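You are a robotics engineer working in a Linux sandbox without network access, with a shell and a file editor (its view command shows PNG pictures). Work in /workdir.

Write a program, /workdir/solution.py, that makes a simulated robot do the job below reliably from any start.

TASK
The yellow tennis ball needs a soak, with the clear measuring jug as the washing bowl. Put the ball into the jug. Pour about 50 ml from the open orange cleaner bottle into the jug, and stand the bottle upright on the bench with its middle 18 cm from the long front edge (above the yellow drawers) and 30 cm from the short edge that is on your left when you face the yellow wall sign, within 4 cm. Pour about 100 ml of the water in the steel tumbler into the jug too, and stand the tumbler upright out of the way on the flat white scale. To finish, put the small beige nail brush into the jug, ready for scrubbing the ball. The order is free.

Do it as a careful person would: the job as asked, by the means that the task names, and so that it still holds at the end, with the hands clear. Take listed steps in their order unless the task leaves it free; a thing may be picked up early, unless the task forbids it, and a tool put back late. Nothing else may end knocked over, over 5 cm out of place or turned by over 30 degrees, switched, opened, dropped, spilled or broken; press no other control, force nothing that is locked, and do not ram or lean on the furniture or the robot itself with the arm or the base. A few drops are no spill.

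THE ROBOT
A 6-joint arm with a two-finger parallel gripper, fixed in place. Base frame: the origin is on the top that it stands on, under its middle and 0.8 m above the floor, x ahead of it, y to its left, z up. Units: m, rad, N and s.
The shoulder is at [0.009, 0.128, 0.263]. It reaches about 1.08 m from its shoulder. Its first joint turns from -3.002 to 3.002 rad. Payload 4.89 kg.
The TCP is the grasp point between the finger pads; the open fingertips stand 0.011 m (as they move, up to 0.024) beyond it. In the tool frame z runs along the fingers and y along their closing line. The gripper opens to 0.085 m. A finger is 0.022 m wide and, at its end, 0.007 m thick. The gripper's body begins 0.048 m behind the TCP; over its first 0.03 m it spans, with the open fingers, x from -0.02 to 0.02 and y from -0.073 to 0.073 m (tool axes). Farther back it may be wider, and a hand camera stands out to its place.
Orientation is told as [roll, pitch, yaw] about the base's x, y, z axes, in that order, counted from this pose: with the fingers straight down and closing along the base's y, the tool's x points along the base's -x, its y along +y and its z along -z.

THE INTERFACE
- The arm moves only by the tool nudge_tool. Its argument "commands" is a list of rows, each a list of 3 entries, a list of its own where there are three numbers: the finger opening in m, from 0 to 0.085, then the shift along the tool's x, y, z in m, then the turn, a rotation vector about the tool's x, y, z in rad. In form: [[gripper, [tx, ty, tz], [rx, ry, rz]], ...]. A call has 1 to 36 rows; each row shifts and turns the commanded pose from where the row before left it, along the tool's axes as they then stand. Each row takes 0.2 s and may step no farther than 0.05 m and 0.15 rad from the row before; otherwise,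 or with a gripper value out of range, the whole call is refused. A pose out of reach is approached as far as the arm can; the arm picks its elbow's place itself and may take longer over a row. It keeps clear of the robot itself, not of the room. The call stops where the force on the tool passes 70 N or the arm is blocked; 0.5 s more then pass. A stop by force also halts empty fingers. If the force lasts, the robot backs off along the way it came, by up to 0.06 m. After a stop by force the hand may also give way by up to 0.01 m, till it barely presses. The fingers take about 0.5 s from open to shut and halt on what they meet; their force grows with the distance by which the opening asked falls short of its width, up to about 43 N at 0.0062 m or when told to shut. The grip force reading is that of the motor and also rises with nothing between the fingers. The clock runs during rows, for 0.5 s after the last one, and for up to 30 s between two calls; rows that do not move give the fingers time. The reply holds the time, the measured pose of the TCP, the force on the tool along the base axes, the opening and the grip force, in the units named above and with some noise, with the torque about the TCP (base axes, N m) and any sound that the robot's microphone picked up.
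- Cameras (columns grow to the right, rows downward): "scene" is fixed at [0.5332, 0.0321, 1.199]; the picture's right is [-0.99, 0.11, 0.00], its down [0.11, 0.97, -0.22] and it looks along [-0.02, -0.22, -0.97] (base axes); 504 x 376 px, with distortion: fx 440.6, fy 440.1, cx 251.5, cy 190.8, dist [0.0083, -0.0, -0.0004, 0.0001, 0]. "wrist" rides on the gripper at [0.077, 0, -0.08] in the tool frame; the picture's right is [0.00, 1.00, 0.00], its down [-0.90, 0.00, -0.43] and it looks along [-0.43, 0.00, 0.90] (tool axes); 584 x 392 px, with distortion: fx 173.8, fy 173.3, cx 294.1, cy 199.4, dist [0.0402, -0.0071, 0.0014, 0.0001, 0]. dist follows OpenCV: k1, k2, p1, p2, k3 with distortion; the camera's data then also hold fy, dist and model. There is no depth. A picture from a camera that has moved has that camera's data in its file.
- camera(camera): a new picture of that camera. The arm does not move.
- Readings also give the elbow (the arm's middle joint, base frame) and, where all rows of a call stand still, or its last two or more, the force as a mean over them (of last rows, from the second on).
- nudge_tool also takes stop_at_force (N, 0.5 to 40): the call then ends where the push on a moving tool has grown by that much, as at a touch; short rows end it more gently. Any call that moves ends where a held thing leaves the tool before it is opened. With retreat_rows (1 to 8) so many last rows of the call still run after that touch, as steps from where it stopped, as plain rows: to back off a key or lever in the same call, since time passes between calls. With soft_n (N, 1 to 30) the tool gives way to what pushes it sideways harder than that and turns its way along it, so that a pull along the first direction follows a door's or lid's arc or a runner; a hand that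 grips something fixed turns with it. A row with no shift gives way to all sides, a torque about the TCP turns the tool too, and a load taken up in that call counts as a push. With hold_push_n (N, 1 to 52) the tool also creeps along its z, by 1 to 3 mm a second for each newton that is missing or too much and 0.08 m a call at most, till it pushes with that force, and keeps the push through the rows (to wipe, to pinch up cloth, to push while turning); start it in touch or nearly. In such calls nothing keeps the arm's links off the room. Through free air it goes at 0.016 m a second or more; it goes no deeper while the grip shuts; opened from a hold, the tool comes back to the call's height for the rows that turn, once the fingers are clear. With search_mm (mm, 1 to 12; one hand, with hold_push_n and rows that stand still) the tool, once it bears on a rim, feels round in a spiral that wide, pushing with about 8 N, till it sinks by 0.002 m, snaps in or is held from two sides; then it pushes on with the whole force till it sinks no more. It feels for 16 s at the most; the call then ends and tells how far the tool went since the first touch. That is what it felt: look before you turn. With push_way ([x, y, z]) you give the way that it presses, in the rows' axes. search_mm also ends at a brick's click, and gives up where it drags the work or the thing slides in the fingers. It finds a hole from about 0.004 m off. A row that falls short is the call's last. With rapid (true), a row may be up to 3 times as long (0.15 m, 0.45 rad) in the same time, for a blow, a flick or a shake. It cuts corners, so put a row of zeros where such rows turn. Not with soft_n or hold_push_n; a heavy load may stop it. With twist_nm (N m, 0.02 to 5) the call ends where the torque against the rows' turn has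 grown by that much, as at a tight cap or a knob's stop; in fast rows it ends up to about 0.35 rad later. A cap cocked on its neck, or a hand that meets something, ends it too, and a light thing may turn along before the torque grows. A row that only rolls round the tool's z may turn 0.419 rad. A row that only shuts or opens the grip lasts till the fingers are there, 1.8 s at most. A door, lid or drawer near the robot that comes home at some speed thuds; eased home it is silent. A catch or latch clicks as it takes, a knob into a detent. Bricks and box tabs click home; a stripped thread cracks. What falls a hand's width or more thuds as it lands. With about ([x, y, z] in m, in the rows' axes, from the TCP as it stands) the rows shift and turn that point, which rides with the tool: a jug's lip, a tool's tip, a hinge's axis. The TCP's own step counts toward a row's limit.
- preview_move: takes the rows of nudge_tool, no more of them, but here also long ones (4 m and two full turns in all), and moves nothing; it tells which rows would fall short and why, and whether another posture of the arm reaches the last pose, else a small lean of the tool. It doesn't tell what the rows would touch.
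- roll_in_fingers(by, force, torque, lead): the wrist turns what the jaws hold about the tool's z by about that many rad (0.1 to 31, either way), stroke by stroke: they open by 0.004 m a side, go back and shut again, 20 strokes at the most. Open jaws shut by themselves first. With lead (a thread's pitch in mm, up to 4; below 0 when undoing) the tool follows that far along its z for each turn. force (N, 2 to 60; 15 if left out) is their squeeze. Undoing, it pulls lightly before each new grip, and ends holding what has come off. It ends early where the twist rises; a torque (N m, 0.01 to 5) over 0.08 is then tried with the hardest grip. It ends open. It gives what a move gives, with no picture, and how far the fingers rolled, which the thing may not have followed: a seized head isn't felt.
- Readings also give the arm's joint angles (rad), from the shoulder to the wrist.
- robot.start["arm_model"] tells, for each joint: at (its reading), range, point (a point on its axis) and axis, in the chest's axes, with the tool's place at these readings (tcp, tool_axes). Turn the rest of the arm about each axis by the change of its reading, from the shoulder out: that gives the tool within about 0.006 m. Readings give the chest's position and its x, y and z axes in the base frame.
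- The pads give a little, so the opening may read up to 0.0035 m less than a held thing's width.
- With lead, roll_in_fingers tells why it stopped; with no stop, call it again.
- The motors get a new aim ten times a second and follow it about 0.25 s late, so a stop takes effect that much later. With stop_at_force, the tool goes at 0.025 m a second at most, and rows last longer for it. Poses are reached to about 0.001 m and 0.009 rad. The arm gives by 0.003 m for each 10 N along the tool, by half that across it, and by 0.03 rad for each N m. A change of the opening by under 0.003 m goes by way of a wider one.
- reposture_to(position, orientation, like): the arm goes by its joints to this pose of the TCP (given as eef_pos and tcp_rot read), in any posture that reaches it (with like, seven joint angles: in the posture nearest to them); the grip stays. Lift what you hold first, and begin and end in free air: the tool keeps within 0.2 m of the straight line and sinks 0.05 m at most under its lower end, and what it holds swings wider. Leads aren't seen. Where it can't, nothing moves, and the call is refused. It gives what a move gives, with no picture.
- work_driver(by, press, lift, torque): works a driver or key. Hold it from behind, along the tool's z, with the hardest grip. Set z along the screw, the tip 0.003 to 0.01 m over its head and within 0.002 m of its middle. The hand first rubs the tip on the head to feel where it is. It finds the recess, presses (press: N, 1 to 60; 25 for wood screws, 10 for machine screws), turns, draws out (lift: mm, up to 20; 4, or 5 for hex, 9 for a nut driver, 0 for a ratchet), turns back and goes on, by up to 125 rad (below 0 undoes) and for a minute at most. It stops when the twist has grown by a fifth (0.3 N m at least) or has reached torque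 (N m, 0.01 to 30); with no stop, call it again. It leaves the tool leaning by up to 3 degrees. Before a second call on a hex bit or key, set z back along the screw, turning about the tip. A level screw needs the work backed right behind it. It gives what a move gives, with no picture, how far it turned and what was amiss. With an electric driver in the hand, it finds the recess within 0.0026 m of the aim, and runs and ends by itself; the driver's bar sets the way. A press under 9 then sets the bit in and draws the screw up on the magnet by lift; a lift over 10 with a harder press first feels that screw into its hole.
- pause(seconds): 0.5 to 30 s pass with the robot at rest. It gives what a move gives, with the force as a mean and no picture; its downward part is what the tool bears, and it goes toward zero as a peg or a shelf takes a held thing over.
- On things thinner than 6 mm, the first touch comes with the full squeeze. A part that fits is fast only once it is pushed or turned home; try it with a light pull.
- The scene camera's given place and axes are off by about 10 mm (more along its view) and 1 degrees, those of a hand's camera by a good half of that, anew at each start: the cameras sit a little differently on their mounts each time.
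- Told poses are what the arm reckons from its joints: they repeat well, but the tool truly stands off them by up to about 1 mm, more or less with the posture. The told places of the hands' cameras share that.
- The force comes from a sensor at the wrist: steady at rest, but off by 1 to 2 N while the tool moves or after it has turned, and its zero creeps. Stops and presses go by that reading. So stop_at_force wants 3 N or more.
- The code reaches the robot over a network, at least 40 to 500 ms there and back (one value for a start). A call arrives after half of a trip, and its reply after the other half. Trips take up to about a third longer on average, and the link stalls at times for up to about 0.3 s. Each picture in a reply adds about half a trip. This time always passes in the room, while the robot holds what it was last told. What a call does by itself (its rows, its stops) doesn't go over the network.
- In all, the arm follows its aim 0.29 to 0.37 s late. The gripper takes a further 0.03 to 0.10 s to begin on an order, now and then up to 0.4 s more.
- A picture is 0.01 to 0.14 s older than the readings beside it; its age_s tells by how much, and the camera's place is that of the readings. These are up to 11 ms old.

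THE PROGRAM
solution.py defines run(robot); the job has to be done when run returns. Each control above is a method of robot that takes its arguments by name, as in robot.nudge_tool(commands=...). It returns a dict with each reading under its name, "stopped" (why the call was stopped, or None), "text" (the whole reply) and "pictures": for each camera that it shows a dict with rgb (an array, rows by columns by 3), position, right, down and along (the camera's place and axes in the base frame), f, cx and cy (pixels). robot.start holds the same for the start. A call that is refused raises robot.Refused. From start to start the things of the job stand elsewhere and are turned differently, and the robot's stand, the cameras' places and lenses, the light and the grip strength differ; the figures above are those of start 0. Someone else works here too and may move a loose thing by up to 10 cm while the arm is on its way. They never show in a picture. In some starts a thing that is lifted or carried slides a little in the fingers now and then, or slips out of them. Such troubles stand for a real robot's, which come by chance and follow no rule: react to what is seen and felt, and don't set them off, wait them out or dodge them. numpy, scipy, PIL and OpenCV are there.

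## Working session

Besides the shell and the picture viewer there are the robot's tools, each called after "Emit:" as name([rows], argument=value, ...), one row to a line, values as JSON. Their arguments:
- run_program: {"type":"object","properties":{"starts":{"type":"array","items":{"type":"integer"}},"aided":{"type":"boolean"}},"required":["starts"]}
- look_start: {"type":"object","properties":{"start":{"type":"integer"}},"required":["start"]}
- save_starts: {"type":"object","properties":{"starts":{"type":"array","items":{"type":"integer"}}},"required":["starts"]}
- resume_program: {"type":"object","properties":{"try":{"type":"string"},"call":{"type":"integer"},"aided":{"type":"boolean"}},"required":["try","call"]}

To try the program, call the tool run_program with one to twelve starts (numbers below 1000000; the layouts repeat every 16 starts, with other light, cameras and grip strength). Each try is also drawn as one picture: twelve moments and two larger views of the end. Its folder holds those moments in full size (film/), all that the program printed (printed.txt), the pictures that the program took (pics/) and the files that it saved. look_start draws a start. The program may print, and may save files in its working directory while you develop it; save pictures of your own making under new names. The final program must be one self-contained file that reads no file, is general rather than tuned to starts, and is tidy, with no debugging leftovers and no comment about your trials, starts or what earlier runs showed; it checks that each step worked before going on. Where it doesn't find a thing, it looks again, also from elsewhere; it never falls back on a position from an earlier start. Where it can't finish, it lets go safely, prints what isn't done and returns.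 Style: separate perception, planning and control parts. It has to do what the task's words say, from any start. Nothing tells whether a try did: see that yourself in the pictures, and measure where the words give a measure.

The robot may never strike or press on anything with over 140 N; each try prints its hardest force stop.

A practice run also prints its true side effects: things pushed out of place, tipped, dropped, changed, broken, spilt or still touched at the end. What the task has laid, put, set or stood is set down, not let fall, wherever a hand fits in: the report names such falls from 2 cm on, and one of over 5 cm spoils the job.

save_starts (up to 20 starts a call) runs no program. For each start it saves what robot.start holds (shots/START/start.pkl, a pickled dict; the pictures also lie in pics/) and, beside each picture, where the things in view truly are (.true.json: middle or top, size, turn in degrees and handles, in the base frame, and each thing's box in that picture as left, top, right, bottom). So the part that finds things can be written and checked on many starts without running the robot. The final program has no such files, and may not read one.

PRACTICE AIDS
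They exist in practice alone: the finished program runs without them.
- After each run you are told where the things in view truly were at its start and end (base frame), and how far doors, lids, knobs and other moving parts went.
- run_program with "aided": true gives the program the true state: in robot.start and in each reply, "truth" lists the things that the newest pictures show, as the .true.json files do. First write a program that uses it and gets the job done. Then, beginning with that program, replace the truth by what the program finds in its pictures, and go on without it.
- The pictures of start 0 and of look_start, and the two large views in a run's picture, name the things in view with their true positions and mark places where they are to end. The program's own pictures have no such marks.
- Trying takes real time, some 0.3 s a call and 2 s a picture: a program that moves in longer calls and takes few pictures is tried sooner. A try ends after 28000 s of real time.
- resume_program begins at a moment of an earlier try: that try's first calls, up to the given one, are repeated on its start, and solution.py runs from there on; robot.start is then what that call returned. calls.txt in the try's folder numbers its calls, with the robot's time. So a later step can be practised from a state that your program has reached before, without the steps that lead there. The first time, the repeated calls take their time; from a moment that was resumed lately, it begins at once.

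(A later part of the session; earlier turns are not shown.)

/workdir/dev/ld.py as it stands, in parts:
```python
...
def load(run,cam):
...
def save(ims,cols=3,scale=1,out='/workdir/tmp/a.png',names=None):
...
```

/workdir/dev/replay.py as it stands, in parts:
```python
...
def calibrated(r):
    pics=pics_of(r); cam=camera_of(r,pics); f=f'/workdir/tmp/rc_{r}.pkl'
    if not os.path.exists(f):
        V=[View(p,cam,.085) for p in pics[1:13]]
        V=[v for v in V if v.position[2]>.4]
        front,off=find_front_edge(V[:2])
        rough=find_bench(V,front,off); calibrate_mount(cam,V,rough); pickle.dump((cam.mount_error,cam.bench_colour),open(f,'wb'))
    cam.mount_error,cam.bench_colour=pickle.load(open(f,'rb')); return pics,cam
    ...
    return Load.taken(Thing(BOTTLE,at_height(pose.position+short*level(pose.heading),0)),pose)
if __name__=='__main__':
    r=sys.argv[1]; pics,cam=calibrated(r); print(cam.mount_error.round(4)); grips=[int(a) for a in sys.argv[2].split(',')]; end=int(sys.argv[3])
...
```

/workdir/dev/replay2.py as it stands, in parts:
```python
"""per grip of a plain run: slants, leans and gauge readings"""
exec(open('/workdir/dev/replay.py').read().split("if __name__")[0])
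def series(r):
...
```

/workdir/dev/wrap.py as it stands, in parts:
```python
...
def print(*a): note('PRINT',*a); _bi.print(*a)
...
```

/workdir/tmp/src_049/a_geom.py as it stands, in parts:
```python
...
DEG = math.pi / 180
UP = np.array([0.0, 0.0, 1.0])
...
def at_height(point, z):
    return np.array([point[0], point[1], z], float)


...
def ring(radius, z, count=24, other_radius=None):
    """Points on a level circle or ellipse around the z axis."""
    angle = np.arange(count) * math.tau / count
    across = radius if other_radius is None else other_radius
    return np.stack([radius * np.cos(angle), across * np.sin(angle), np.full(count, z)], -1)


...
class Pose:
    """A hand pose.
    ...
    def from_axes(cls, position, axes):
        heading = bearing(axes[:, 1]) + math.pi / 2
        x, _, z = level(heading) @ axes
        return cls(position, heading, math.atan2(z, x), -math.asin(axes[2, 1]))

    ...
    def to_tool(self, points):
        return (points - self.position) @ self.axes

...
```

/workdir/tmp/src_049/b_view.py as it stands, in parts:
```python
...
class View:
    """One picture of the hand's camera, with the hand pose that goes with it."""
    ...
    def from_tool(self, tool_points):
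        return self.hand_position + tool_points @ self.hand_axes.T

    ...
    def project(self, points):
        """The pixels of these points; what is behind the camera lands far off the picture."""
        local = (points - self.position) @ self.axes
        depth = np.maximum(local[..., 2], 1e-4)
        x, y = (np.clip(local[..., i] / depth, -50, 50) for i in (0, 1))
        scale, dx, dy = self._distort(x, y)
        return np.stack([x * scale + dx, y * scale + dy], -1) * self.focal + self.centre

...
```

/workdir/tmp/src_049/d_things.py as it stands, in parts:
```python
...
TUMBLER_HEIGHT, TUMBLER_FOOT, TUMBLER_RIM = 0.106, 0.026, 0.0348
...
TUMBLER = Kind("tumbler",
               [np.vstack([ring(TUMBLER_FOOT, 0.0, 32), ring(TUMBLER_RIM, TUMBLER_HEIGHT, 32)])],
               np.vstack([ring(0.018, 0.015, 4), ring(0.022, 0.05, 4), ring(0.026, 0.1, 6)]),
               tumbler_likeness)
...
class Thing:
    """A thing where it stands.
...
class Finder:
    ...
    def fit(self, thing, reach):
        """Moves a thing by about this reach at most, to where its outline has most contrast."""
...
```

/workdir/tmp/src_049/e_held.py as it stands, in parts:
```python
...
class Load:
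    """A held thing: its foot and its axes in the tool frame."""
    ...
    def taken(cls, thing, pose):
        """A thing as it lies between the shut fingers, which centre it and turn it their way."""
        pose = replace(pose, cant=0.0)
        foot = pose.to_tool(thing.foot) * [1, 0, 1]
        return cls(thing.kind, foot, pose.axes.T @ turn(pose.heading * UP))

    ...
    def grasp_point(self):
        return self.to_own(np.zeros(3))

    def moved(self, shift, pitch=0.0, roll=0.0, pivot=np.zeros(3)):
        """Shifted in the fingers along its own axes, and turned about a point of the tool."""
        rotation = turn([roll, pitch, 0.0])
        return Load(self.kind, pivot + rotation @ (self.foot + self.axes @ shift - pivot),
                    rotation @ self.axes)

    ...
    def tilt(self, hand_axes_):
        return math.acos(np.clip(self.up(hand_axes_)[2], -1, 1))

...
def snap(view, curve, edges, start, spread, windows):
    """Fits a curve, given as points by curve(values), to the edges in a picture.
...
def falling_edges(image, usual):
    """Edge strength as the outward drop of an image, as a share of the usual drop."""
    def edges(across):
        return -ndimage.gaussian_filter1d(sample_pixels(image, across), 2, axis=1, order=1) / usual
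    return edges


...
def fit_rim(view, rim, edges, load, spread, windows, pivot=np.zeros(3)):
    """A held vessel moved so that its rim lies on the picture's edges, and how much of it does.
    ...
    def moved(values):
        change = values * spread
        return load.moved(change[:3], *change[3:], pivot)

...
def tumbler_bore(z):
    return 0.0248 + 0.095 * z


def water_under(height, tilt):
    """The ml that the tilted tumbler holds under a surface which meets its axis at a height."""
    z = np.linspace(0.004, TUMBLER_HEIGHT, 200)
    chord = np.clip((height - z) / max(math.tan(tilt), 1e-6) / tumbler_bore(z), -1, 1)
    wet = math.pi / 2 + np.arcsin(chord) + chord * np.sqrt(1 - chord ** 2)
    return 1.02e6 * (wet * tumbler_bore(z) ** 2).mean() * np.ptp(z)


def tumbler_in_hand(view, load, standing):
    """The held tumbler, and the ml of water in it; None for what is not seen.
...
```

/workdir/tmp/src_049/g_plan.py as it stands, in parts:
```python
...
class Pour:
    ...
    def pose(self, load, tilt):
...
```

View /workdir/tmp/a.png

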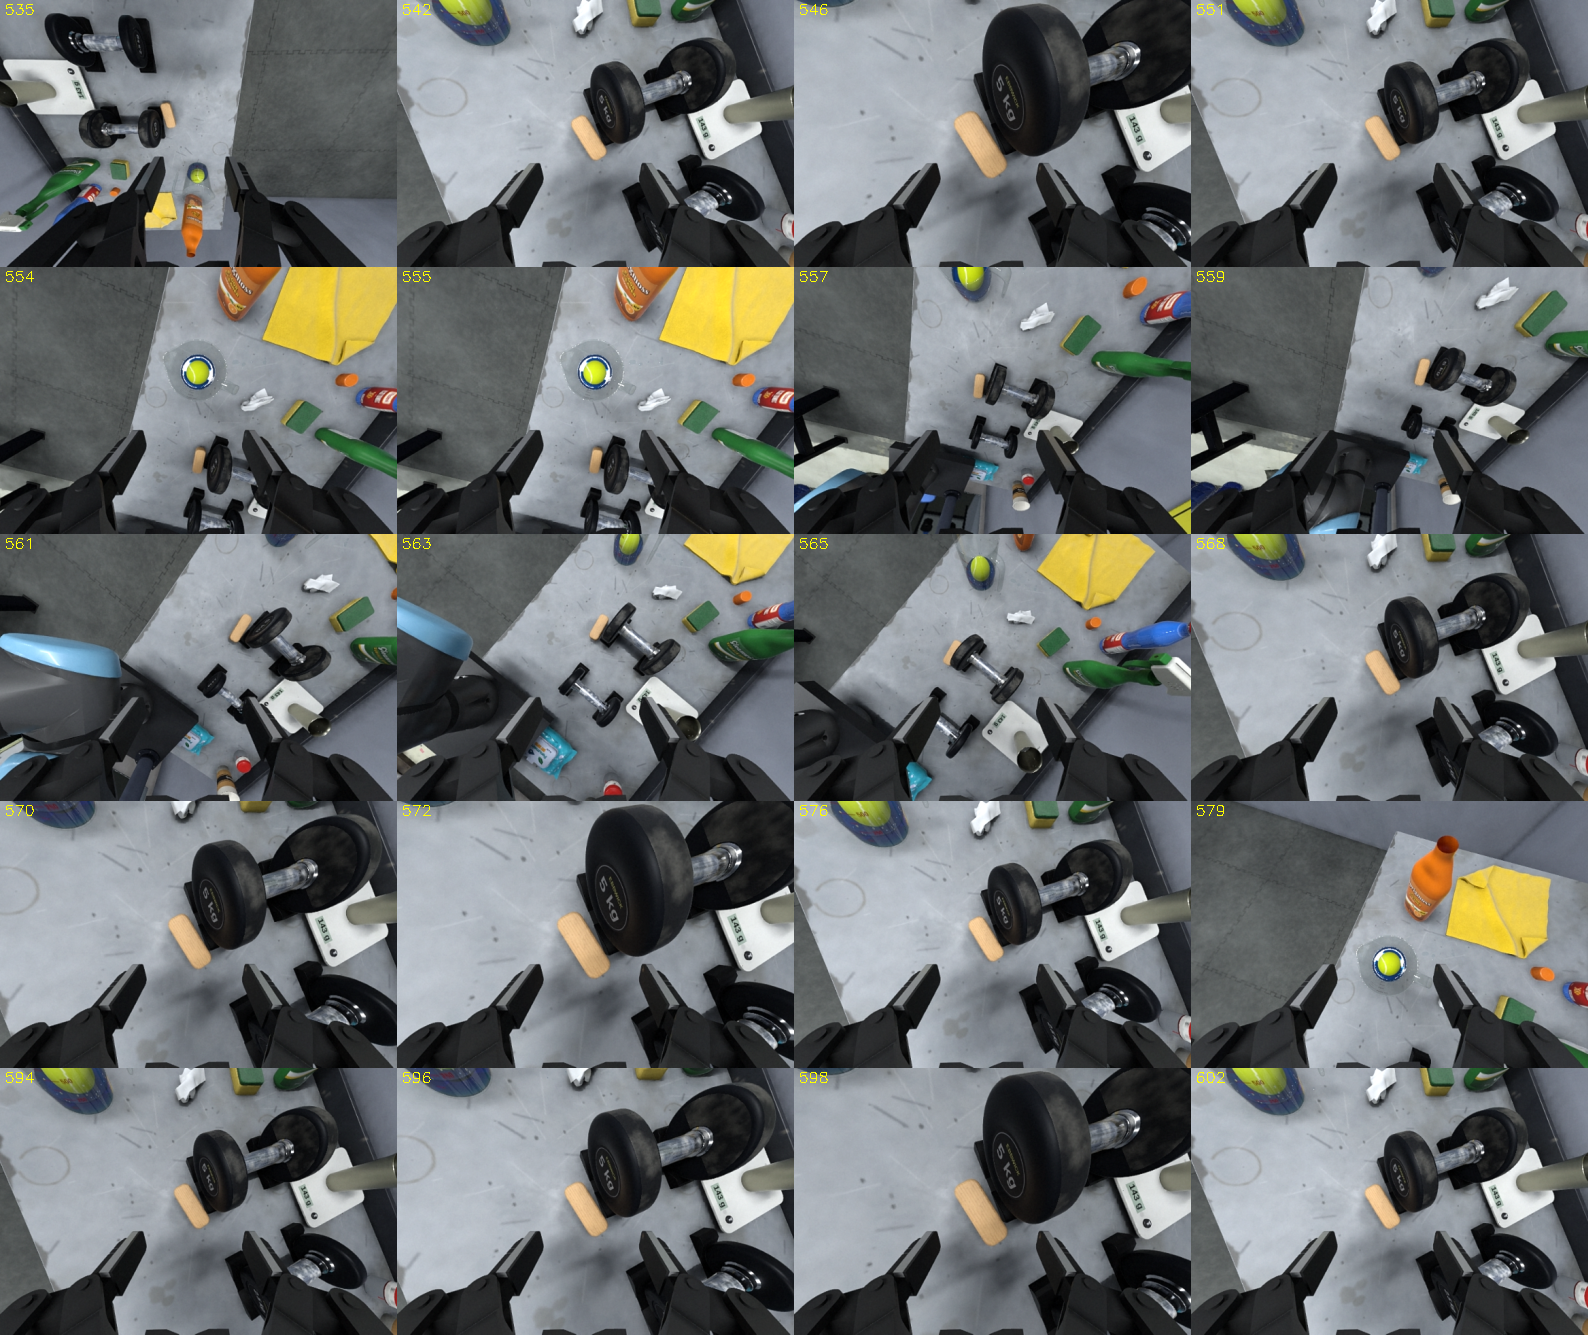

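```bash
cd /workdir && cat > dev/t_sw.py <<'E'
"""tracks the held tumbler through the saved pictures of a plain run"""
exec(open('/workdir/dev/replay.py').read().split("if __name__")[0])
import time
def grips(r):
    pics,cam=calibrated(r); V=[View(p,cam,.066) for p in pics[13:]]
    P=[Pose.from_axes(v.hand_position,v.hand_axes) for v in V]; out=[]
    for k,p in enumerate(P[:-1]):
        if abs(p.lean-35*DEG)<1.5*DEG and abs(p.position[2]-.077)<.003 and P[k+1].position[2]>.2 and abs(P[k+1].lean-35*DEG)<2*DEG:
            j=k+1
            while j<len(P) and not (P[j].position[2]<.16 and j>k+2): j+=1
            out.append([(pics[13+i]['n'],V[i]) for i in range(k,min(j+2,len(P)))])
    return out
def draw(v,L,amount,txt):
    im=np.clip(v.rgb*1.5,0,255).astype(np.uint8); s=2; im=cv2.resize(im[110:380,170:420],None,fx=s,fy=s,interpolation=cv2.INTER_CUBIC)
    for pts,col in ((ring(TUMBLER_RIM,TUMBLER_HEIGHT,40),(0,255,0)),(ring(.025,.004,20),(255,0,0))):
        for q in (v.project(v.from_tool(L.to_tool(pts)))-[170,110]+.5)*s-.5: cv2.circle(im,tuple(int(round(x)) for x in q),1,col,-1)
    cv2.putText(im,txt,(4,20),0,.6,(255,255,0),2); return im
def follow(g,ims=None):
    v=g[0][1]; pose=Pose.from_axes(v.hand_position,v.hand_axes); L=Load.taken(Thing(TUMBLER,at_height(pose.position,0)),pose); s=''
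    for k,(n,v) in enumerate(g):
        if k>2 and v.hand_position[2]>.2 and g[k-1][1].hand_position[2]<.16: break
        t=time.process_time(); N,a=tumbler_in_hand(v,L,k==0); L=N or L; t=time.process_time()-t
        txt='%d t%.0f u%.1f x%.0f z%.0f %s%s'%(n,L.tilt(v.hand_axes)/DEG,L.upright_lean/DEG,L.grasp_point[0]*1e3,L.grasp_point[2]*1e3,'-' if a is None else '[%.0f]'%a,'' if N else ' LOST')
        s+=txt+(' %.0fs'%t if t>2 else '')+' | '
        if ims is not None: ims.append((n,draw(v,L,a,txt)))
    return s
if __name__=='__main__':
    ims=[]
    for g in grips(sys.argv[1]): print(follow(g,ims))
    if len(sys.argv)>2:
        ims=[i for n,i in ims if n in map(int,sys.argv[2].split(','))]; ims+=[0*ims[0]]*(-len(ims)%4)
        Image.fromarray(np.vstack([np.hstack(ims[i:i+4]) for i in range(0,len(ims),4)])).resize((1600,432*len(ims)//4)).save('/workdir/tmp/a.png')
E
python3 dev/t_sw.py 049_start139 444,455,457,459,462,470,474,486; python3 dev/t_sw.py 049_start145; python3 dev/t_sw.py 049_start141
```

```text
444 t0 u35.1 x-3 z78 - | 448 t2 u36.5 x-2 z78 [158] | 450 t2 u38.0 x-2 z78 [154] | 453 t9 u37.0 x-3 z78 [155] | 455 t24 u37.3 x-2 z78 [157] | 457 t36 u39.3 x-1 z78 [152] | 459 t63 u39.3 x-4 z75 - | 462 t71 u39.3 x-4 z69 - | 464 t71 u39.3 x-4 z69 - | 466 t71 u39.3 x-4 z69 - | 470 t37 u39.3 x-3 z68 - | 472 t30 u39.3 x-4 z70 - | 474 t24 u39.3 x-3 z69 - | 477 t36 u39.3 x-3 z68 - | 479 t31 u39.3 x-3 z68 - | 481 t25 u39.3 x-3 z68 - | 486 t1 u39.3 x-2 z67 - | 488 t1 u39.3 x-2 z67 - | 491 t1 u39.3 x-2 z66 - | 
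239 t0 u35.2 x-2 z77 - | 242 t0 u35.6 x-2 z78 [157] | 245 t2 u37.2 x-1 z78 [154] | 248 t9 u36.6 x-2 z78 [157] | 250 t25 u36.6 x-2 z78 [159] | 252 t36 u38.2 x-1 z78 [154] | 254 t63 u38.2 x-3 z75 - | 257 t70 u38.2 x-3 z74 - | 260 t70 u38.2 x-3 z74 - | 262 t70 u38.2 x-3 z74 - | 265 t21 u23.1 x-11 z75 [138] | 267 t28 u21.4 x-10 z78 [135] | 269 t23 u20.6 x-10 z78 [135] | 271 t59 u20.6 x-10 z79 - | 277 t1 u20.0 x-10 z78 [124] | 279 t0 u19.7 x-11 z78 [123] | 281 t1 u19.8 x-11 z78 [124] | 
299 t0 u35.2 x-2 z77 - | 303 t0 u35.2 x-2 z77 [123] | 305 t2 u37.2 x-9 z78 [114] | 308 t11 u38.3 x-8 z78 [120] | 310 t23 u37.4 x-9 z78 [126] | 312 t34 u37.5 x-9 z78 [125] | 314 t59 u37.5 x-9 z79 - | 318 t67 u37.5 x-9 z79 - | 320 t67 u37.5 x-9 z78 - | 322 t67 u37.5 x-9 z78 - | 325 t37 u38.0 x-9 z78 [72] | 327 t30 u37.5 x-9 z78 [72] | 329 t23 u36.9 x-9 z78 [71] | 331 t61 u36.9 x-9 z79 - | 335 t69 u36.9 x-9 z79 - | 337 t69 u36.9 x-9 z79 - | 339 t69 u36.9 x-9 z79 - | 342 t44 u44.7 x-5 z77 [80] | 344 t24 u38.0 x-11 z78 [50] | 346 t22 u36.7 x-9 z78 [52] | 348 t1 u37.4 x-9 z78 [42] | 352 t25 u37.4 x-9 z79 [59] | 354 t2 u37.8 x-9 z81 [59] | 356 t0 u37.8 x-9 z81 [59] | 358 t1 u38.1 x-10 z81 [59] | 
207 t0 u34.9 x-1 z77 - | 211 t0 u35.1 x-1 z78 [157] | 213 t1 u35.5 x-1 z77 [156] | 216 t10 u35.8 x-1 z78 [157] | 218 t26 u37.4 x-1 z79 [161] | 220 t36 u39.5 x0 z79 [157] | 223 t62 u39.5 x0 z77 - | 226 t71 u39.5 x1 z75 - | 228 t71 u39.5 x1 z76 - | 230 t71 u39.5 x1 z76 - | 234 t33 u36.5 x-2 z79 [75] | 236 t29 u36.1 x-2 z79 [76] | 238 t24 u35.7 x-2 z79 [77] | 240 t62 u35.7 x-1 z77 - | 243 t70 u35.7 x0 z76 - | 245 t70 u35.7 x-1 z80 - | 248 t70 u35.7 x-1 z80 - | 251 t36 u35.8 x-2 z81 [61] | 253 t30 u35.5 x-2 z80 [59] | 255 t24 u35.4 x-2 z79 [60] | 257 t1 u34.9 x-2 z78 [58] | 261 t9 u34.3 x-2 z77 [58] | 263 t1 u34.5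 x-2 z79 [60] | 265 t1 u34.7 x-2 z79 [60] | 267 t0 u34.6 x-2 z78 [59] | 
```

View /workdir/tmp/a.png

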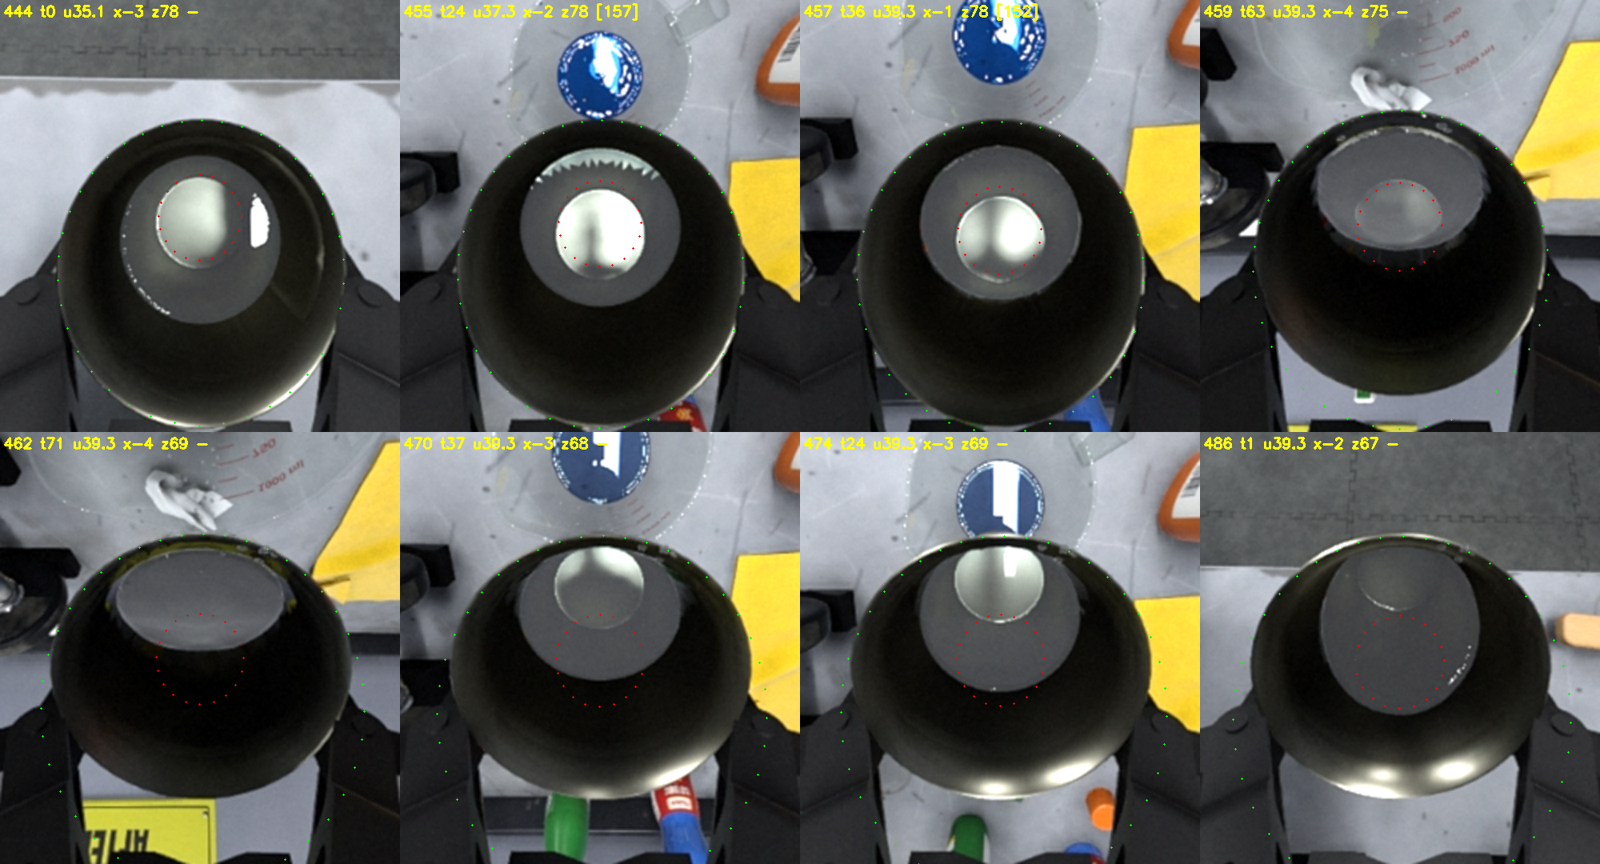

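```bash
cd /workdir && nproc && cat > dev/t_sw2.py <<'E'
exec(open('/workdir/dev/t_sw.py').read().split("if __name__")[0]+open('/workdir/dev/t_sw.py').read().split("if __name__")[1].split("[0])")[1])
def rimfit(view,load):
    rim=np.roll(ring(TUMBLER_RIM,TUMBLER_HEIGHT,120),60,0)
    light=np.log(cv2.GaussianBlur(view.rgb.mean(-1),(0,0),0.7)+10); edges=falling_edges(-light,.05); out=[]
    for sag in (0,10,20,30,40):
        g=load.moved(np.zeros(3),sag*DEG,0,load.to_tool(TUMBLER_HEIGHT*UP+[TUMBLER_RIM,0,0]))
        f,s=fit_rim(view,rim,edges,g,(.003,.002,.004,.08,0),(14,8,4,2),g.to_tool(TUMBLER_HEIGHT*UP)); out.append((f,s))
    return out
if __name__=='__main__':
  for r in sys.argv[1:]:
   for g in grips(r):
    v=g[0][1]; pose=Pose.from_axes(v.hand_position,v.hand_axes); L0=L=Load.taken(Thing(TUMBLER,at_height(pose.position,0)),pose)
    for k,(n,v) in enumerate(g[:20]):
        N,a=tumbler_in_hand(v,L,k==0); L=N or L
        if k==0: L0=L
        print(n,'t%.0f u%.0f %s'%(L.tilt(v.hand_axes)/DEG,L.upright_lean/DEG,'-' if a is None else '[%.0f]'%a),' '.join('u%.0f x%.0f z%.0f %.2f |'%(f.upright_lean/DEG,f.grasp_point[0]*1e3,f.grasp_point[2]*1e3,s) for f,s in rimfit(v,L0)))
E
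python3 dev/t_sw2.py 049_start139 049_start141
```

```text
2Traceback (most recent call last):
  File "/workdir/dev/t_sw2.py", line 1, in <module>
    exec(open('/workdir/dev/t_sw.py').read().split("if __name__")[0]+open('/workdir/dev/t_sw.py').read().split("if __name__")[1].split("[0])")[1])
    ~~~~^^^^^^^^^^^^^^^^^^^^^^^^^^^^^^^^^^^^^^^^^^^^^^^^^^^^^^^^^^^^^^^^^^^^^^^^^^^^^^^^^^^^^^^^^^^^^^^^^^^^^^^^^^^^^^^^^^^^^^^^^^^^^^^^^^^^^^^^^^
  File "<string>", line 2
    exec(open('/workdir/dev/replay.py').read().split("
                                                     ^
SyntaxError: unterminated string literal (detected at line 2)
```

```bash
cd /workdir && sed -i "1s|.*|exec(open('/workdir/dev/t_sw.py').read().rsplit('if __name__',1)[0])|" dev/t_sw2.py && python3 dev/t_sw2.py 049_start139 049_start141
```

```text
444 t0 u35 - u34 x-4 z78 0.81 | u24 x-7 z80 0.77 | u17 x-10 z83 0.64 | u2 x-14 z96 0.45 | u2 x-14 z97 0.47 |
448 t2 u36 [158] u33 x-4 z78 0.79 | u23 x-8 z81 0.80 | u14 x-11 z85 0.61 | u2 x-14 z97 0.42 | u-1 x-15 z99 0.43 |
450 t2 u38 [154] u32 x-4 z79 0.76 | u23 x-8 z81 0.86 | u15 x-11 z85 0.63 | u8 x-13 z91 0.44 | u-10 x-14 z108 0.38 |
453 t9 u37 [155] u34 x-4 z78 0.73 | u23 x-8 z81 0.84 | u15 x-11 z85 0.62 | u8 x-13 z91 0.50 | u1 x-14 z98 0.44 |
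455 t24 u37 [157] u36 x-3 z79 0.75 | u21 x-8 z81 0.74 | u13 x-12 z84 0.67 | u6 x-14 z93 0.44 | u-2 x-15 z100 0.46 |
457 t36 u39 [152] u37 x-3 z79 0.88 | u21 x-9 z82 0.81 | u14 x-12 z85 0.67 | u4 x-14 z93 0.53 | u-8 x-14 z107 0.50 |
459 t63 u39 - u25 x-9 z79 0.82 | u24 x-9 z79 0.81 | u7 x-17 z88 0.79 | u8 x-16 z89 0.74 | u-4 x-18 z101 0.46 |
462 t71 u39 - u28 x-9 z73 0.54 | u11 x-17 z80 0.74 | u21 x-13 z84 0.65 | u2 x-20 z93 0.66 | u-11 x-23 z101 0.50 |
464 t71 u39 - u27 x-10 z72 0.50 | u11 x-17 z80 0.74 | u21 x-13 z84 0.67 | u7 x-17 z95 0.70 | u-11 x-24 z100 0.51 |
466 t71 u39 - u27 x-9 z72 0.50 | u11 x-17 z80 0.74 | u21 x-13 z84 0.66 | u4 x-19 z94 0.78 | u-12 x-23 z103 0.49 |
470 t37 u39 - u19 x-13 z75 0.46 | u11 x-17 z80 0.56 | u33 x-11 z89 0.75 | u7 x-17 z96 0.74 | u-10 x-24 z99 0.57 |
472 t30 u39 - u24 x-10 z72 0.50 | u10 x-18 z80 0.62 | u30 x-11 z90 0.76 | u7 x-17 z97 0.71 | u-11 x-24 z100 0.56 |
474 t24 u39 - u22 x-12 z74 0.43 | u10 x-18 z80 0.63 | u22 x-13 z90 0.67 | u6 x-17 z96 0.62 | u-12 x-24 z101 0.53 |
477 t36 u39 - u22 x-12 z74 0.50 | u10 x-18 z80 0.57 | u31 x-11 z89 0.78 | u6 x-17 z96 0.66 | u-13 x-23 z102 0.46 |
479 t31 u39 - u24 x-11 z73 0.49 | u10 x-18 z80 0.62 | u28 x-12 z90 0.71 | u6 x-17 z96 0.69 | u-10 x-24 z98 0.54 |
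481 t25 u39 - u22 x-12 z74 0.47 | u10 x-18 z80 0.66 | u25 x-12 z90 0.80 | u4 x-18 z95 0.62 | u-14 x-24 z102 0.48 |
486 t1 u39 - u17 x-14 z76 0.50 | u10 x-18 z80 0.75 | u2 x-21 z86 0.70 | u14 x-15 z91 0.66 | u-6 x-24 z94 0.67 |
488 t1 u39 - u16 x-15 z77 0.48 | u10 x-18 z80 0.74 | u15 x-15 z91 0.64 | u7 x-18 z89 0.62 | u-6 x-24 z94 0.69 |
491 t1 u39 - u19 x-13 z75 0.44 | u10 x-18 z80 0.75 | u2 x-22 z86 0.74 | u7 x-17 z89 0.66 | u-8 x-24 z96 0.62 |
207 t0 u35 - u34 x-1 z77 0.72 | u21 x-7 z80 0.78 | u14 x-10 z82 0.63 | u10 x-12 z84 0.56 | u-7 x-14 z102 0.40 |
211 t0 u35 [157] u36 x-1 z78 0.72 | u20 x-7 z81 0.86 | u14 x-10 z83 0.75 | u8 x-12 z87 0.60 | u-7 x-14 z103 0.49 |
213 t1 u35 [156] u41 x0 z78 0.72 | u21 x-7 z81 0.90 | u17 x-9 z83 0.83 | u8 x-12 z89 0.47 | u3 x-13 z94 0.58 |
216 t10 u36 [157] u41 x0 z78 0.72 | u22 x-7 z81 0.89 | u17 x-9 z83 0.78 | u10 x-12 z88 0.58 | u3 x-13 z93 0.56 |
218 t26 u37 [161] u39 x-0 z78 0.75 | u22 x-7 z81 0.87 | u15 x-10 z84 0.76 | u7 x-12 z90 0.57 | u1 x-14 z95 0.58 |
220 t36 u40 [157] u43 x1 z79 0.65 | u23 x-7 z81 0.76 | u15 x-10 z84 0.66 | u9 x-12 z89 0.60 | u1 x-13 z97 0.49 |
223 t62 u40 - u37 x-1 z77 0.61 | u25 x-6 z82 0.81 | u19 x-8 z83 0.74 | u8 x-12 z91 0.52 | u2 x-14 z94 0.44 |
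226 t71 u40 - u31 x-2 z77 0.61 | u22 x-7 z82 0.69 | u16 x-9 z83 0.69 | u5 x-13 z91 0.53 | u2 x-13 z94 0.50 |
228 t71 u40 - u31 x-2 z77 0.61 | u22 x-7 z82 0.70 | u16 x-9 z83 0.70 | u4 x-13 z91 0.50 | u1 x-14 z94 0.47 |
230 t71 u40 - u31 x-2 z77 0.60 | u22 x-7 z82 0.73 | u15 x-9 z83 0.75 | u3 x-13 z92 0.49 | u-3 x-15 z94 0.43 |
234 t33 u36 [75] u43 x1 z79 0.70 | u23 x-7 z81 0.74 | u15 x-10 z84 0.61 | u9 x-12 z89 0.52 | u2 x-14 z95 0.50 |
236 t29 u36 [76] u42 x0 z79 0.71 | u22 x-7 z81 0.83 | u15 x-10 z84 0.70 | u9 x-12 z89 0.62 | u2 x-13 z95 0.53 |
238 t24 u36 [77] u38 x-1 z79 0.74 | u21 x-7 z81 0.81 | u11 x-11 z86 0.65 | u6 x-13 z89 0.54 | u-0 x-14 z95 0.53 |
240 t62 u36 - u34 x-2 z77 0.63 | u23 x-7 z82 0.79 | u19 x-8 z84 0.73 | u7 x-12 z92 0.51 | u5 x-12 z96 0.48 |
243 t70 u36 - u30 x-3 z77 0.57 | u21 x-7 z82 0.69 | u15 x-9 z84 0.74 | u3 x-13 z92 0.54 | u-0 x-14 z94 0.48 |
245 t70 u36 - u29 x-3 z77 0.58 | u23 x-6 z83 0.76 | u18 x-7 z85 0.68 | u2 x-14 z91 0.49 | u-2 x-15 z95 0.43 |
248 t70 u36 - u29 x-3 z77 0.61 | u24 x-5 z83 0.66 | u18 x-8 z85 0.70 | u3 x-14 z91 0.46 | u-1 x-14 z94 0.50 |
251 t36 u36 [61] u43 x1 z79 0.64 | u23 x-7 z81 0.70 | u15 x-10 z84 0.67 | u7 x-12 z89 0.48 | u1 x-14 z97 0.46 |
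253 t30 u36 [59] u43 x0 z79 0.72 | u22 x-7 z81 0.74 | u15 x-10 z85 0.65 | u6 x-13 z90 0.54 | u1 x-14 z96 0.51 |
255 t24 u35 [60] u41 x-0 z79 0.69 | u22 x-7 z81 0.83 | u14 x-10 z84 0.69 | u7 x-13 z90 0.52 | u-2 x-15 z95 0.46 |
```

```bash
cd /workdir && cat > dev/t_sw3.py <<'E'
exec(open('/workdir/dev/t_sw.py').read().rsplit('if __name__',1)[0])
def wl(view,load,edges,window):
    def leaning(values):
        return load.moved(np.zeros(3), *values[1:], load.to_tool(TUMBLER_HEIGHT * UP))
    def waterline(values):
        up, circle = leaning(values).up(view.hand_axes), ring(1, 0, 72)
        rise = circle @ up / up[2]
        z = (values[0] - tumbler_bore(0) * rise) / (1 + (tumbler_bore(1) - tumbler_bore(0)) * rise)
        z = np.clip(z, 0.004, TUMBLER_HEIGHT)[:, None]
        return view.from_tool(leaning(values).to_tool(circle * tumbler_bore(z) + z * UP))
    fits = [snap(view, waterline, edges, np.array([height, 0, 0]), np.array([0.01, 0.05, 0.04]), (window, 3, 2)) for height in np.arange(0.025, 0.09, 0.012)]
    values, share = max(fits, key=lambda fit: fit[1] * (fit[0][0] > 0.018))
    return leaning(values), water_under(values[0], leaning(values).tilt(view.hand_axes)), share, view.project(waterline(values))
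def hyps(view,load,sags=(0,9,18,27,36)):
    rim = np.roll(ring(TUMBLER_RIM, TUMBLER_HEIGHT, 120), 27, 0)[:55]
    light=np.log(cv2.GaussianBlur(view.rgb.mean(-1),(0,0),0.7)+10); edges=falling_edges(-light,.05); out=[]
    for sag in sags:
        g=load.moved(np.zeros(3),sag*DEG,0,load.to_tool(TUMBLER_HEIGHT*UP+[TUMBLER_RIM,0,0]))
        f,s=fit_rim(view,rim,edges,g,(.003,.002,.004,0,0),(14,8,4,2))
        out.append((*wl(view,f,falling_edges(light,.04),10),s))
    return out
if __name__=='__main__':
  ims=[]
  for r in sys.argv[1:]:
   for g in grips(r)[:1]:
    v=g[0][1]; pose=Pose.from_axes(v.hand_position,v.hand_axes); L=Load.taken(Thing(TUMBLER,at_height(pose.position,0)),pose)
    for k,(n,v) in enumerate(g[:19]):
        N,a=tumbler_in_hand(v,L,k==0); L=N or L
        if k<5: continue
        H=hyps(v,L)
        print(n,'t%.0f u%.0f %s'%(L.tilt(v.hand_axes)/DEG,L.upright_lean/DEG,'-' if a is None else '[%.0f]'%a),' '.join('u%.0f x%.0f z%.0f [%.0f] %.2f r%.2f |'%(f.upright_lean/DEG,f.grasp_point[0]*1e3,f.grasp_point[2]*1e3,a,s,rs) for f,a,s,_,rs in H))
        if n in (459,462,470,474,486,491,254,257):
            f,a,s,px,_=max(H,key=lambda h:h[2]); im=draw(v,f,a,'%d u%.0f %.2f'%(n,f.upright_lean/DEG,s))
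            for q in (px-[170,110]+.5)*2-.5: cv2.circle(im,tuple(int(round(x)) for x in q),1,(0,255,255),-1)
            ims.append(im)
  ims+=[0*ims[0]]*(-len(ims)%4)
  Image.fromarray(np.vstack([np.hstack(ims[i:i+4]) for i in range(0,len(ims),4)])).resize((1600,432*len(ims)//4)).save('/workdir/tmp/a.png')
E
time python3 dev/t_sw3.py 049_start139 049_start145
```

```text
457 t36 u39 [152] u40 x-1 z78 [151] 0.73 r0.90 | u38 x-1 z79 [157] 0.94 r0.90 | u38 x-1 z80 [159] 0.87 r0.92 | u26 x-7 z83 [83] 0.42 r0.92 | u5 x-14 z92 [207] 0.18 r0.85 |
459 t63 u39 - u38 x-4 z75 [139] 0.60 r0.92 | u28 x-8 z77 [148] 0.71 r0.90 | u26 x-8 z79 [158] 0.70 r0.90 | u27 x-9 z81 [168] 0.66 r0.83 | u28 x-10 z84 [180] 0.61 r0.87 |
462 t71 u39 - u47 x2 z68 [158] 0.26 r0.72 | u31 x-8 z71 [111] 0.49 r0.77 | u18 x-14 z76 [135] 0.73 r0.85 | u17 x-15 z78 [147] 0.68 r0.87 | u17 x-15 z82 [160] 0.64 r0.90 |
464 t71 u39 - u36 x-5 z68 [87] 0.42 r0.70 | u32 x-7 z71 [118] 0.45 r0.78 | u19 x-14 z76 [132] 0.74 r0.85 | u17 x-14 z78 [144] 0.69 r0.87 | u17 x-15 z82 [159] 0.65 r0.88 |
466 t71 u39 - u40 x-2 z67 [77] 0.23 r0.68 | u27 x-10 z71 [129] 0.49 r0.75 | u19 x-14 z76 [132] 0.74 r0.85 | u18 x-14 z78 [142] 0.73 r0.85 | u15 x-16 z83 [169] 0.65 r0.88 |
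470 t37 u39 - u29 x-9 z69 [180] 0.30 r0.68 | u15 x-17 z73 [140] 0.75 r0.75 | u14 x-16 z76 [145] 0.77 r0.82 | u13 x-16 z78 [152] 0.75 r0.90 | u14 x-16 z81 [159] 0.71 r0.87 |
472 t30 u39 - u31 x-8 z69 [56] 0.27 r0.67 | u15 x-16 z74 [139] 0.78 r0.77 | u14 x-16 z76 [144] 0.77 r0.82 | u13 x-16 z78 [150] 0.71 r0.90 | u14 x-16 z81 [157] 0.73 r0.87 |
474 t24 u39 - u26 x-11 z70 [104] 0.40 r0.65 | u18 x-15 z74 [135] 0.78 r0.68 | u14 x-16 z76 [146] 0.77 r0.83 | u13 x-16 z78 [150] 0.73 r0.90 | u14 x-16 z81 [159] 0.68 r0.83 |
477 t36 u39 - u32 x-7 z69 [186] 0.25 r0.82 | u18 x-15 z73 [130] 0.87 r0.77 | u14 x-16 z76 [144] 0.75 r0.85 | u14 x-16 z78 [150] 0.75 r0.90 | u15 x-16 z81 [156] 0.75 r0.87 |
479 t31 u39 - u31 x-8 z69 [54] 0.27 r0.78 | u18 x-15 z73 [132] 0.86 r0.78 | u14 x-16 z76 [144] 0.77 r0.85 | u14 x-16 z78 [149] 0.75 r0.90 | u15 x-16 z81 [156] 0.75 r0.88 |
481 t25 u39 - u24 x-13 z70 [113] 0.52 r0.65 | u18 x-15 z74 [136] 0.83 r0.70 | u14 x-16 z76 [145] 0.77 r0.83 | u14 x-16 z78 [150] 0.77 r0.90 | u15 x-16 z81 [157] 0.75 r0.83 |
486 t1 u39 - u22 x-14 z69 [119] 0.47 r0.70 | u14 x-17 z73 [134] 0.77 r0.75 | u12 x-17 z77 [142] 0.73 r0.77 | u11 x-17 z79 [147] 0.78 r0.92 | u11 x-18 z82 [154] 0.74 r0.88 |
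488 t1 u39 - u32 x-7 z67 [81] 0.34 r0.70 | u15 x-17 z74 [135] 0.73 r0.63 | u12 x-17 z77 [141] 0.78 r0.72 | u10 x-18 z79 [147] 0.77 r0.92 | u11 x-18 z82 [151] 0.73 r0.88 |
491 t1 u39 - u33 x-6 z67 [73] 0.35 r0.70 | u15 x-17 z74 [136] 0.77 r0.65 | u12 x-17 z77 [141] 0.73 r0.75 | u10 x-18 z79 [147] 0.75 r0.92 | u11 x-18 z82 [151] 0.73 r0.88 |
252 t36 u38 [154] u39 x-1 z78 [154] 0.91 r0.92 | u37 x-1 z79 [157] 0.94 r0.90 | u37 x-0 z81 [162] 0.94 r0.92 | u26 x-6 z84 [94] 0.52 r0.90 | u7 x-13 z92 [181] 0.26 r0.87 |
254 t63 u38 - u35 x-4 z75 [139] 0.58 r0.92 | u26 x-8 z77 [157] 0.69 r0.92 | u25 x-8 z78 [160] 0.70 r0.92 | u25 x-8 z81 [168] 0.65 r0.88 | u27 x-9 z85 [186] 0.56 r0.73 |
257 t70 u38 - u35 x-4 z74 [134] 0.45 r0.87 | u24 x-9 z77 [141] 0.68 r0.92 | u23 x-9 z78 [148] 0.70 r0.92 | u22 x-10 z81 [158] 0.65 r0.87 | u22 x-11 z85 [170] 0.57 r0.77 |
260 t70 u38 - u38 x-3 z74 [101] 0.49 r0.87 | u24 x-9 z77 [140] 0.70 r0.92 | u23 x-9 z78 [145] 0.69 r0.92 | u23 x-9 z80 [149] 0.70 r0.92 | u24 x-10 z83 [161] 0.62 r0.85 |
262 t70 u38 - u35 x-5 z74 [110] 0.51 r0.87 | u22 x-10 z77 [143] 0.70 r0.92 | u21 x-10 z79 [148] 0.69 r0.92 | u21 x-10 z81 [145] 0.68 r0.90 | u23 x-11 z84 [163] 0.60 r0.87 |
265 t21 u23 [138] u21 x-10 z78 [142] 0.91 r0.90 | u21 x-10 z79 [147] 0.91 r0.92 | u22 x-11 z82 [151] 0.87 r0.87 | u17 x-14 z87 [187] 0.52 r0.78 | u-9 x-19 z103 [131] 0.29 r0.68 |
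267 t28 u21 [135] u22 x-10 z78 [140] 0.94 r0.92 | u22 x-10 z80 [145] 0.94 r0.92 | u23 x-10 z83 [151] 0.84 r0.85 | u-2 x-19 z94 [125] 0.35 r0.70 | u-18 x-20 z107 [174] 0.30 r0.73 |
269 t23 u21 [135] u21 x-10 z78 [141] 0.94 r0.92 | u22 x-10 z80 [145] 0.94 r0.92 | u23 x-10 z83 [154] 0.91 r0.83 | u-13 x-21 z100 [145] 0.30 r0.72 | u-18 x-19 z108 [164] 0.32 r0.70 |
271 t59 u21 - u21 x-10 z79 [131] 0.64 r0.87 | u21 x-10 z82 [145] 0.58 r0.77 | u21 x-11 z86 [162] 0.56 r0.72 | u-15 x-20 z102 [264] 0.32 r0.77 | u-22 x-19 z108 [93] 0.35 r0.72 |
277 t1 u20 [124] u20 x-10 z78 [124] 0.91 r0.92 | u20 x-10 z79 [127] 0.91 r0.92 | u15 x-13 z83 [152] 0.57 r0.83 | u-16 x-22 z99 [188] 0.32 r0.65 | u-20 x-20 z107 [200] 0.36 r0.73 |
279 t0 u20 [123] u20 x-11 z78 [125] 0.91 r0.92 | u20 x-10 z79 [128] 0.91 r0.92 | u21 x-11 z82 [135] 0.91 r0.82 | u-13 x-21 z98 [193] 0.26 r0.72 | u-21 x-19 z109 [85] 0.30 r0.70 |
281 t1 u20 [124] u20 x-10 z78 [124] 0.94 r0.92 | u20 x-10 z80 [128] 0.94 r0.92 | u20 x-11 z83 [140] 0.94 r0.83 | u-19 x-22 z100 [188] 0.42 r0.73 | u-17 x-20 z106 [207] 0.29 r0.75 |
290 t15 u20 - u25 x-7 z80 [201] 0.19 r0.15 | u6 x-15 z87 [135] 0.18 r0.13 | u-0 x-17 z91 [47] 0.21 r0.12 | u-0 x-17 z99 [63] 0.16 r0.08 | u-20 x-18 z109 [170] 0.21 r0.05 |
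real	0m46.452s
user	0m46.276s
sys	0m0.324s
```

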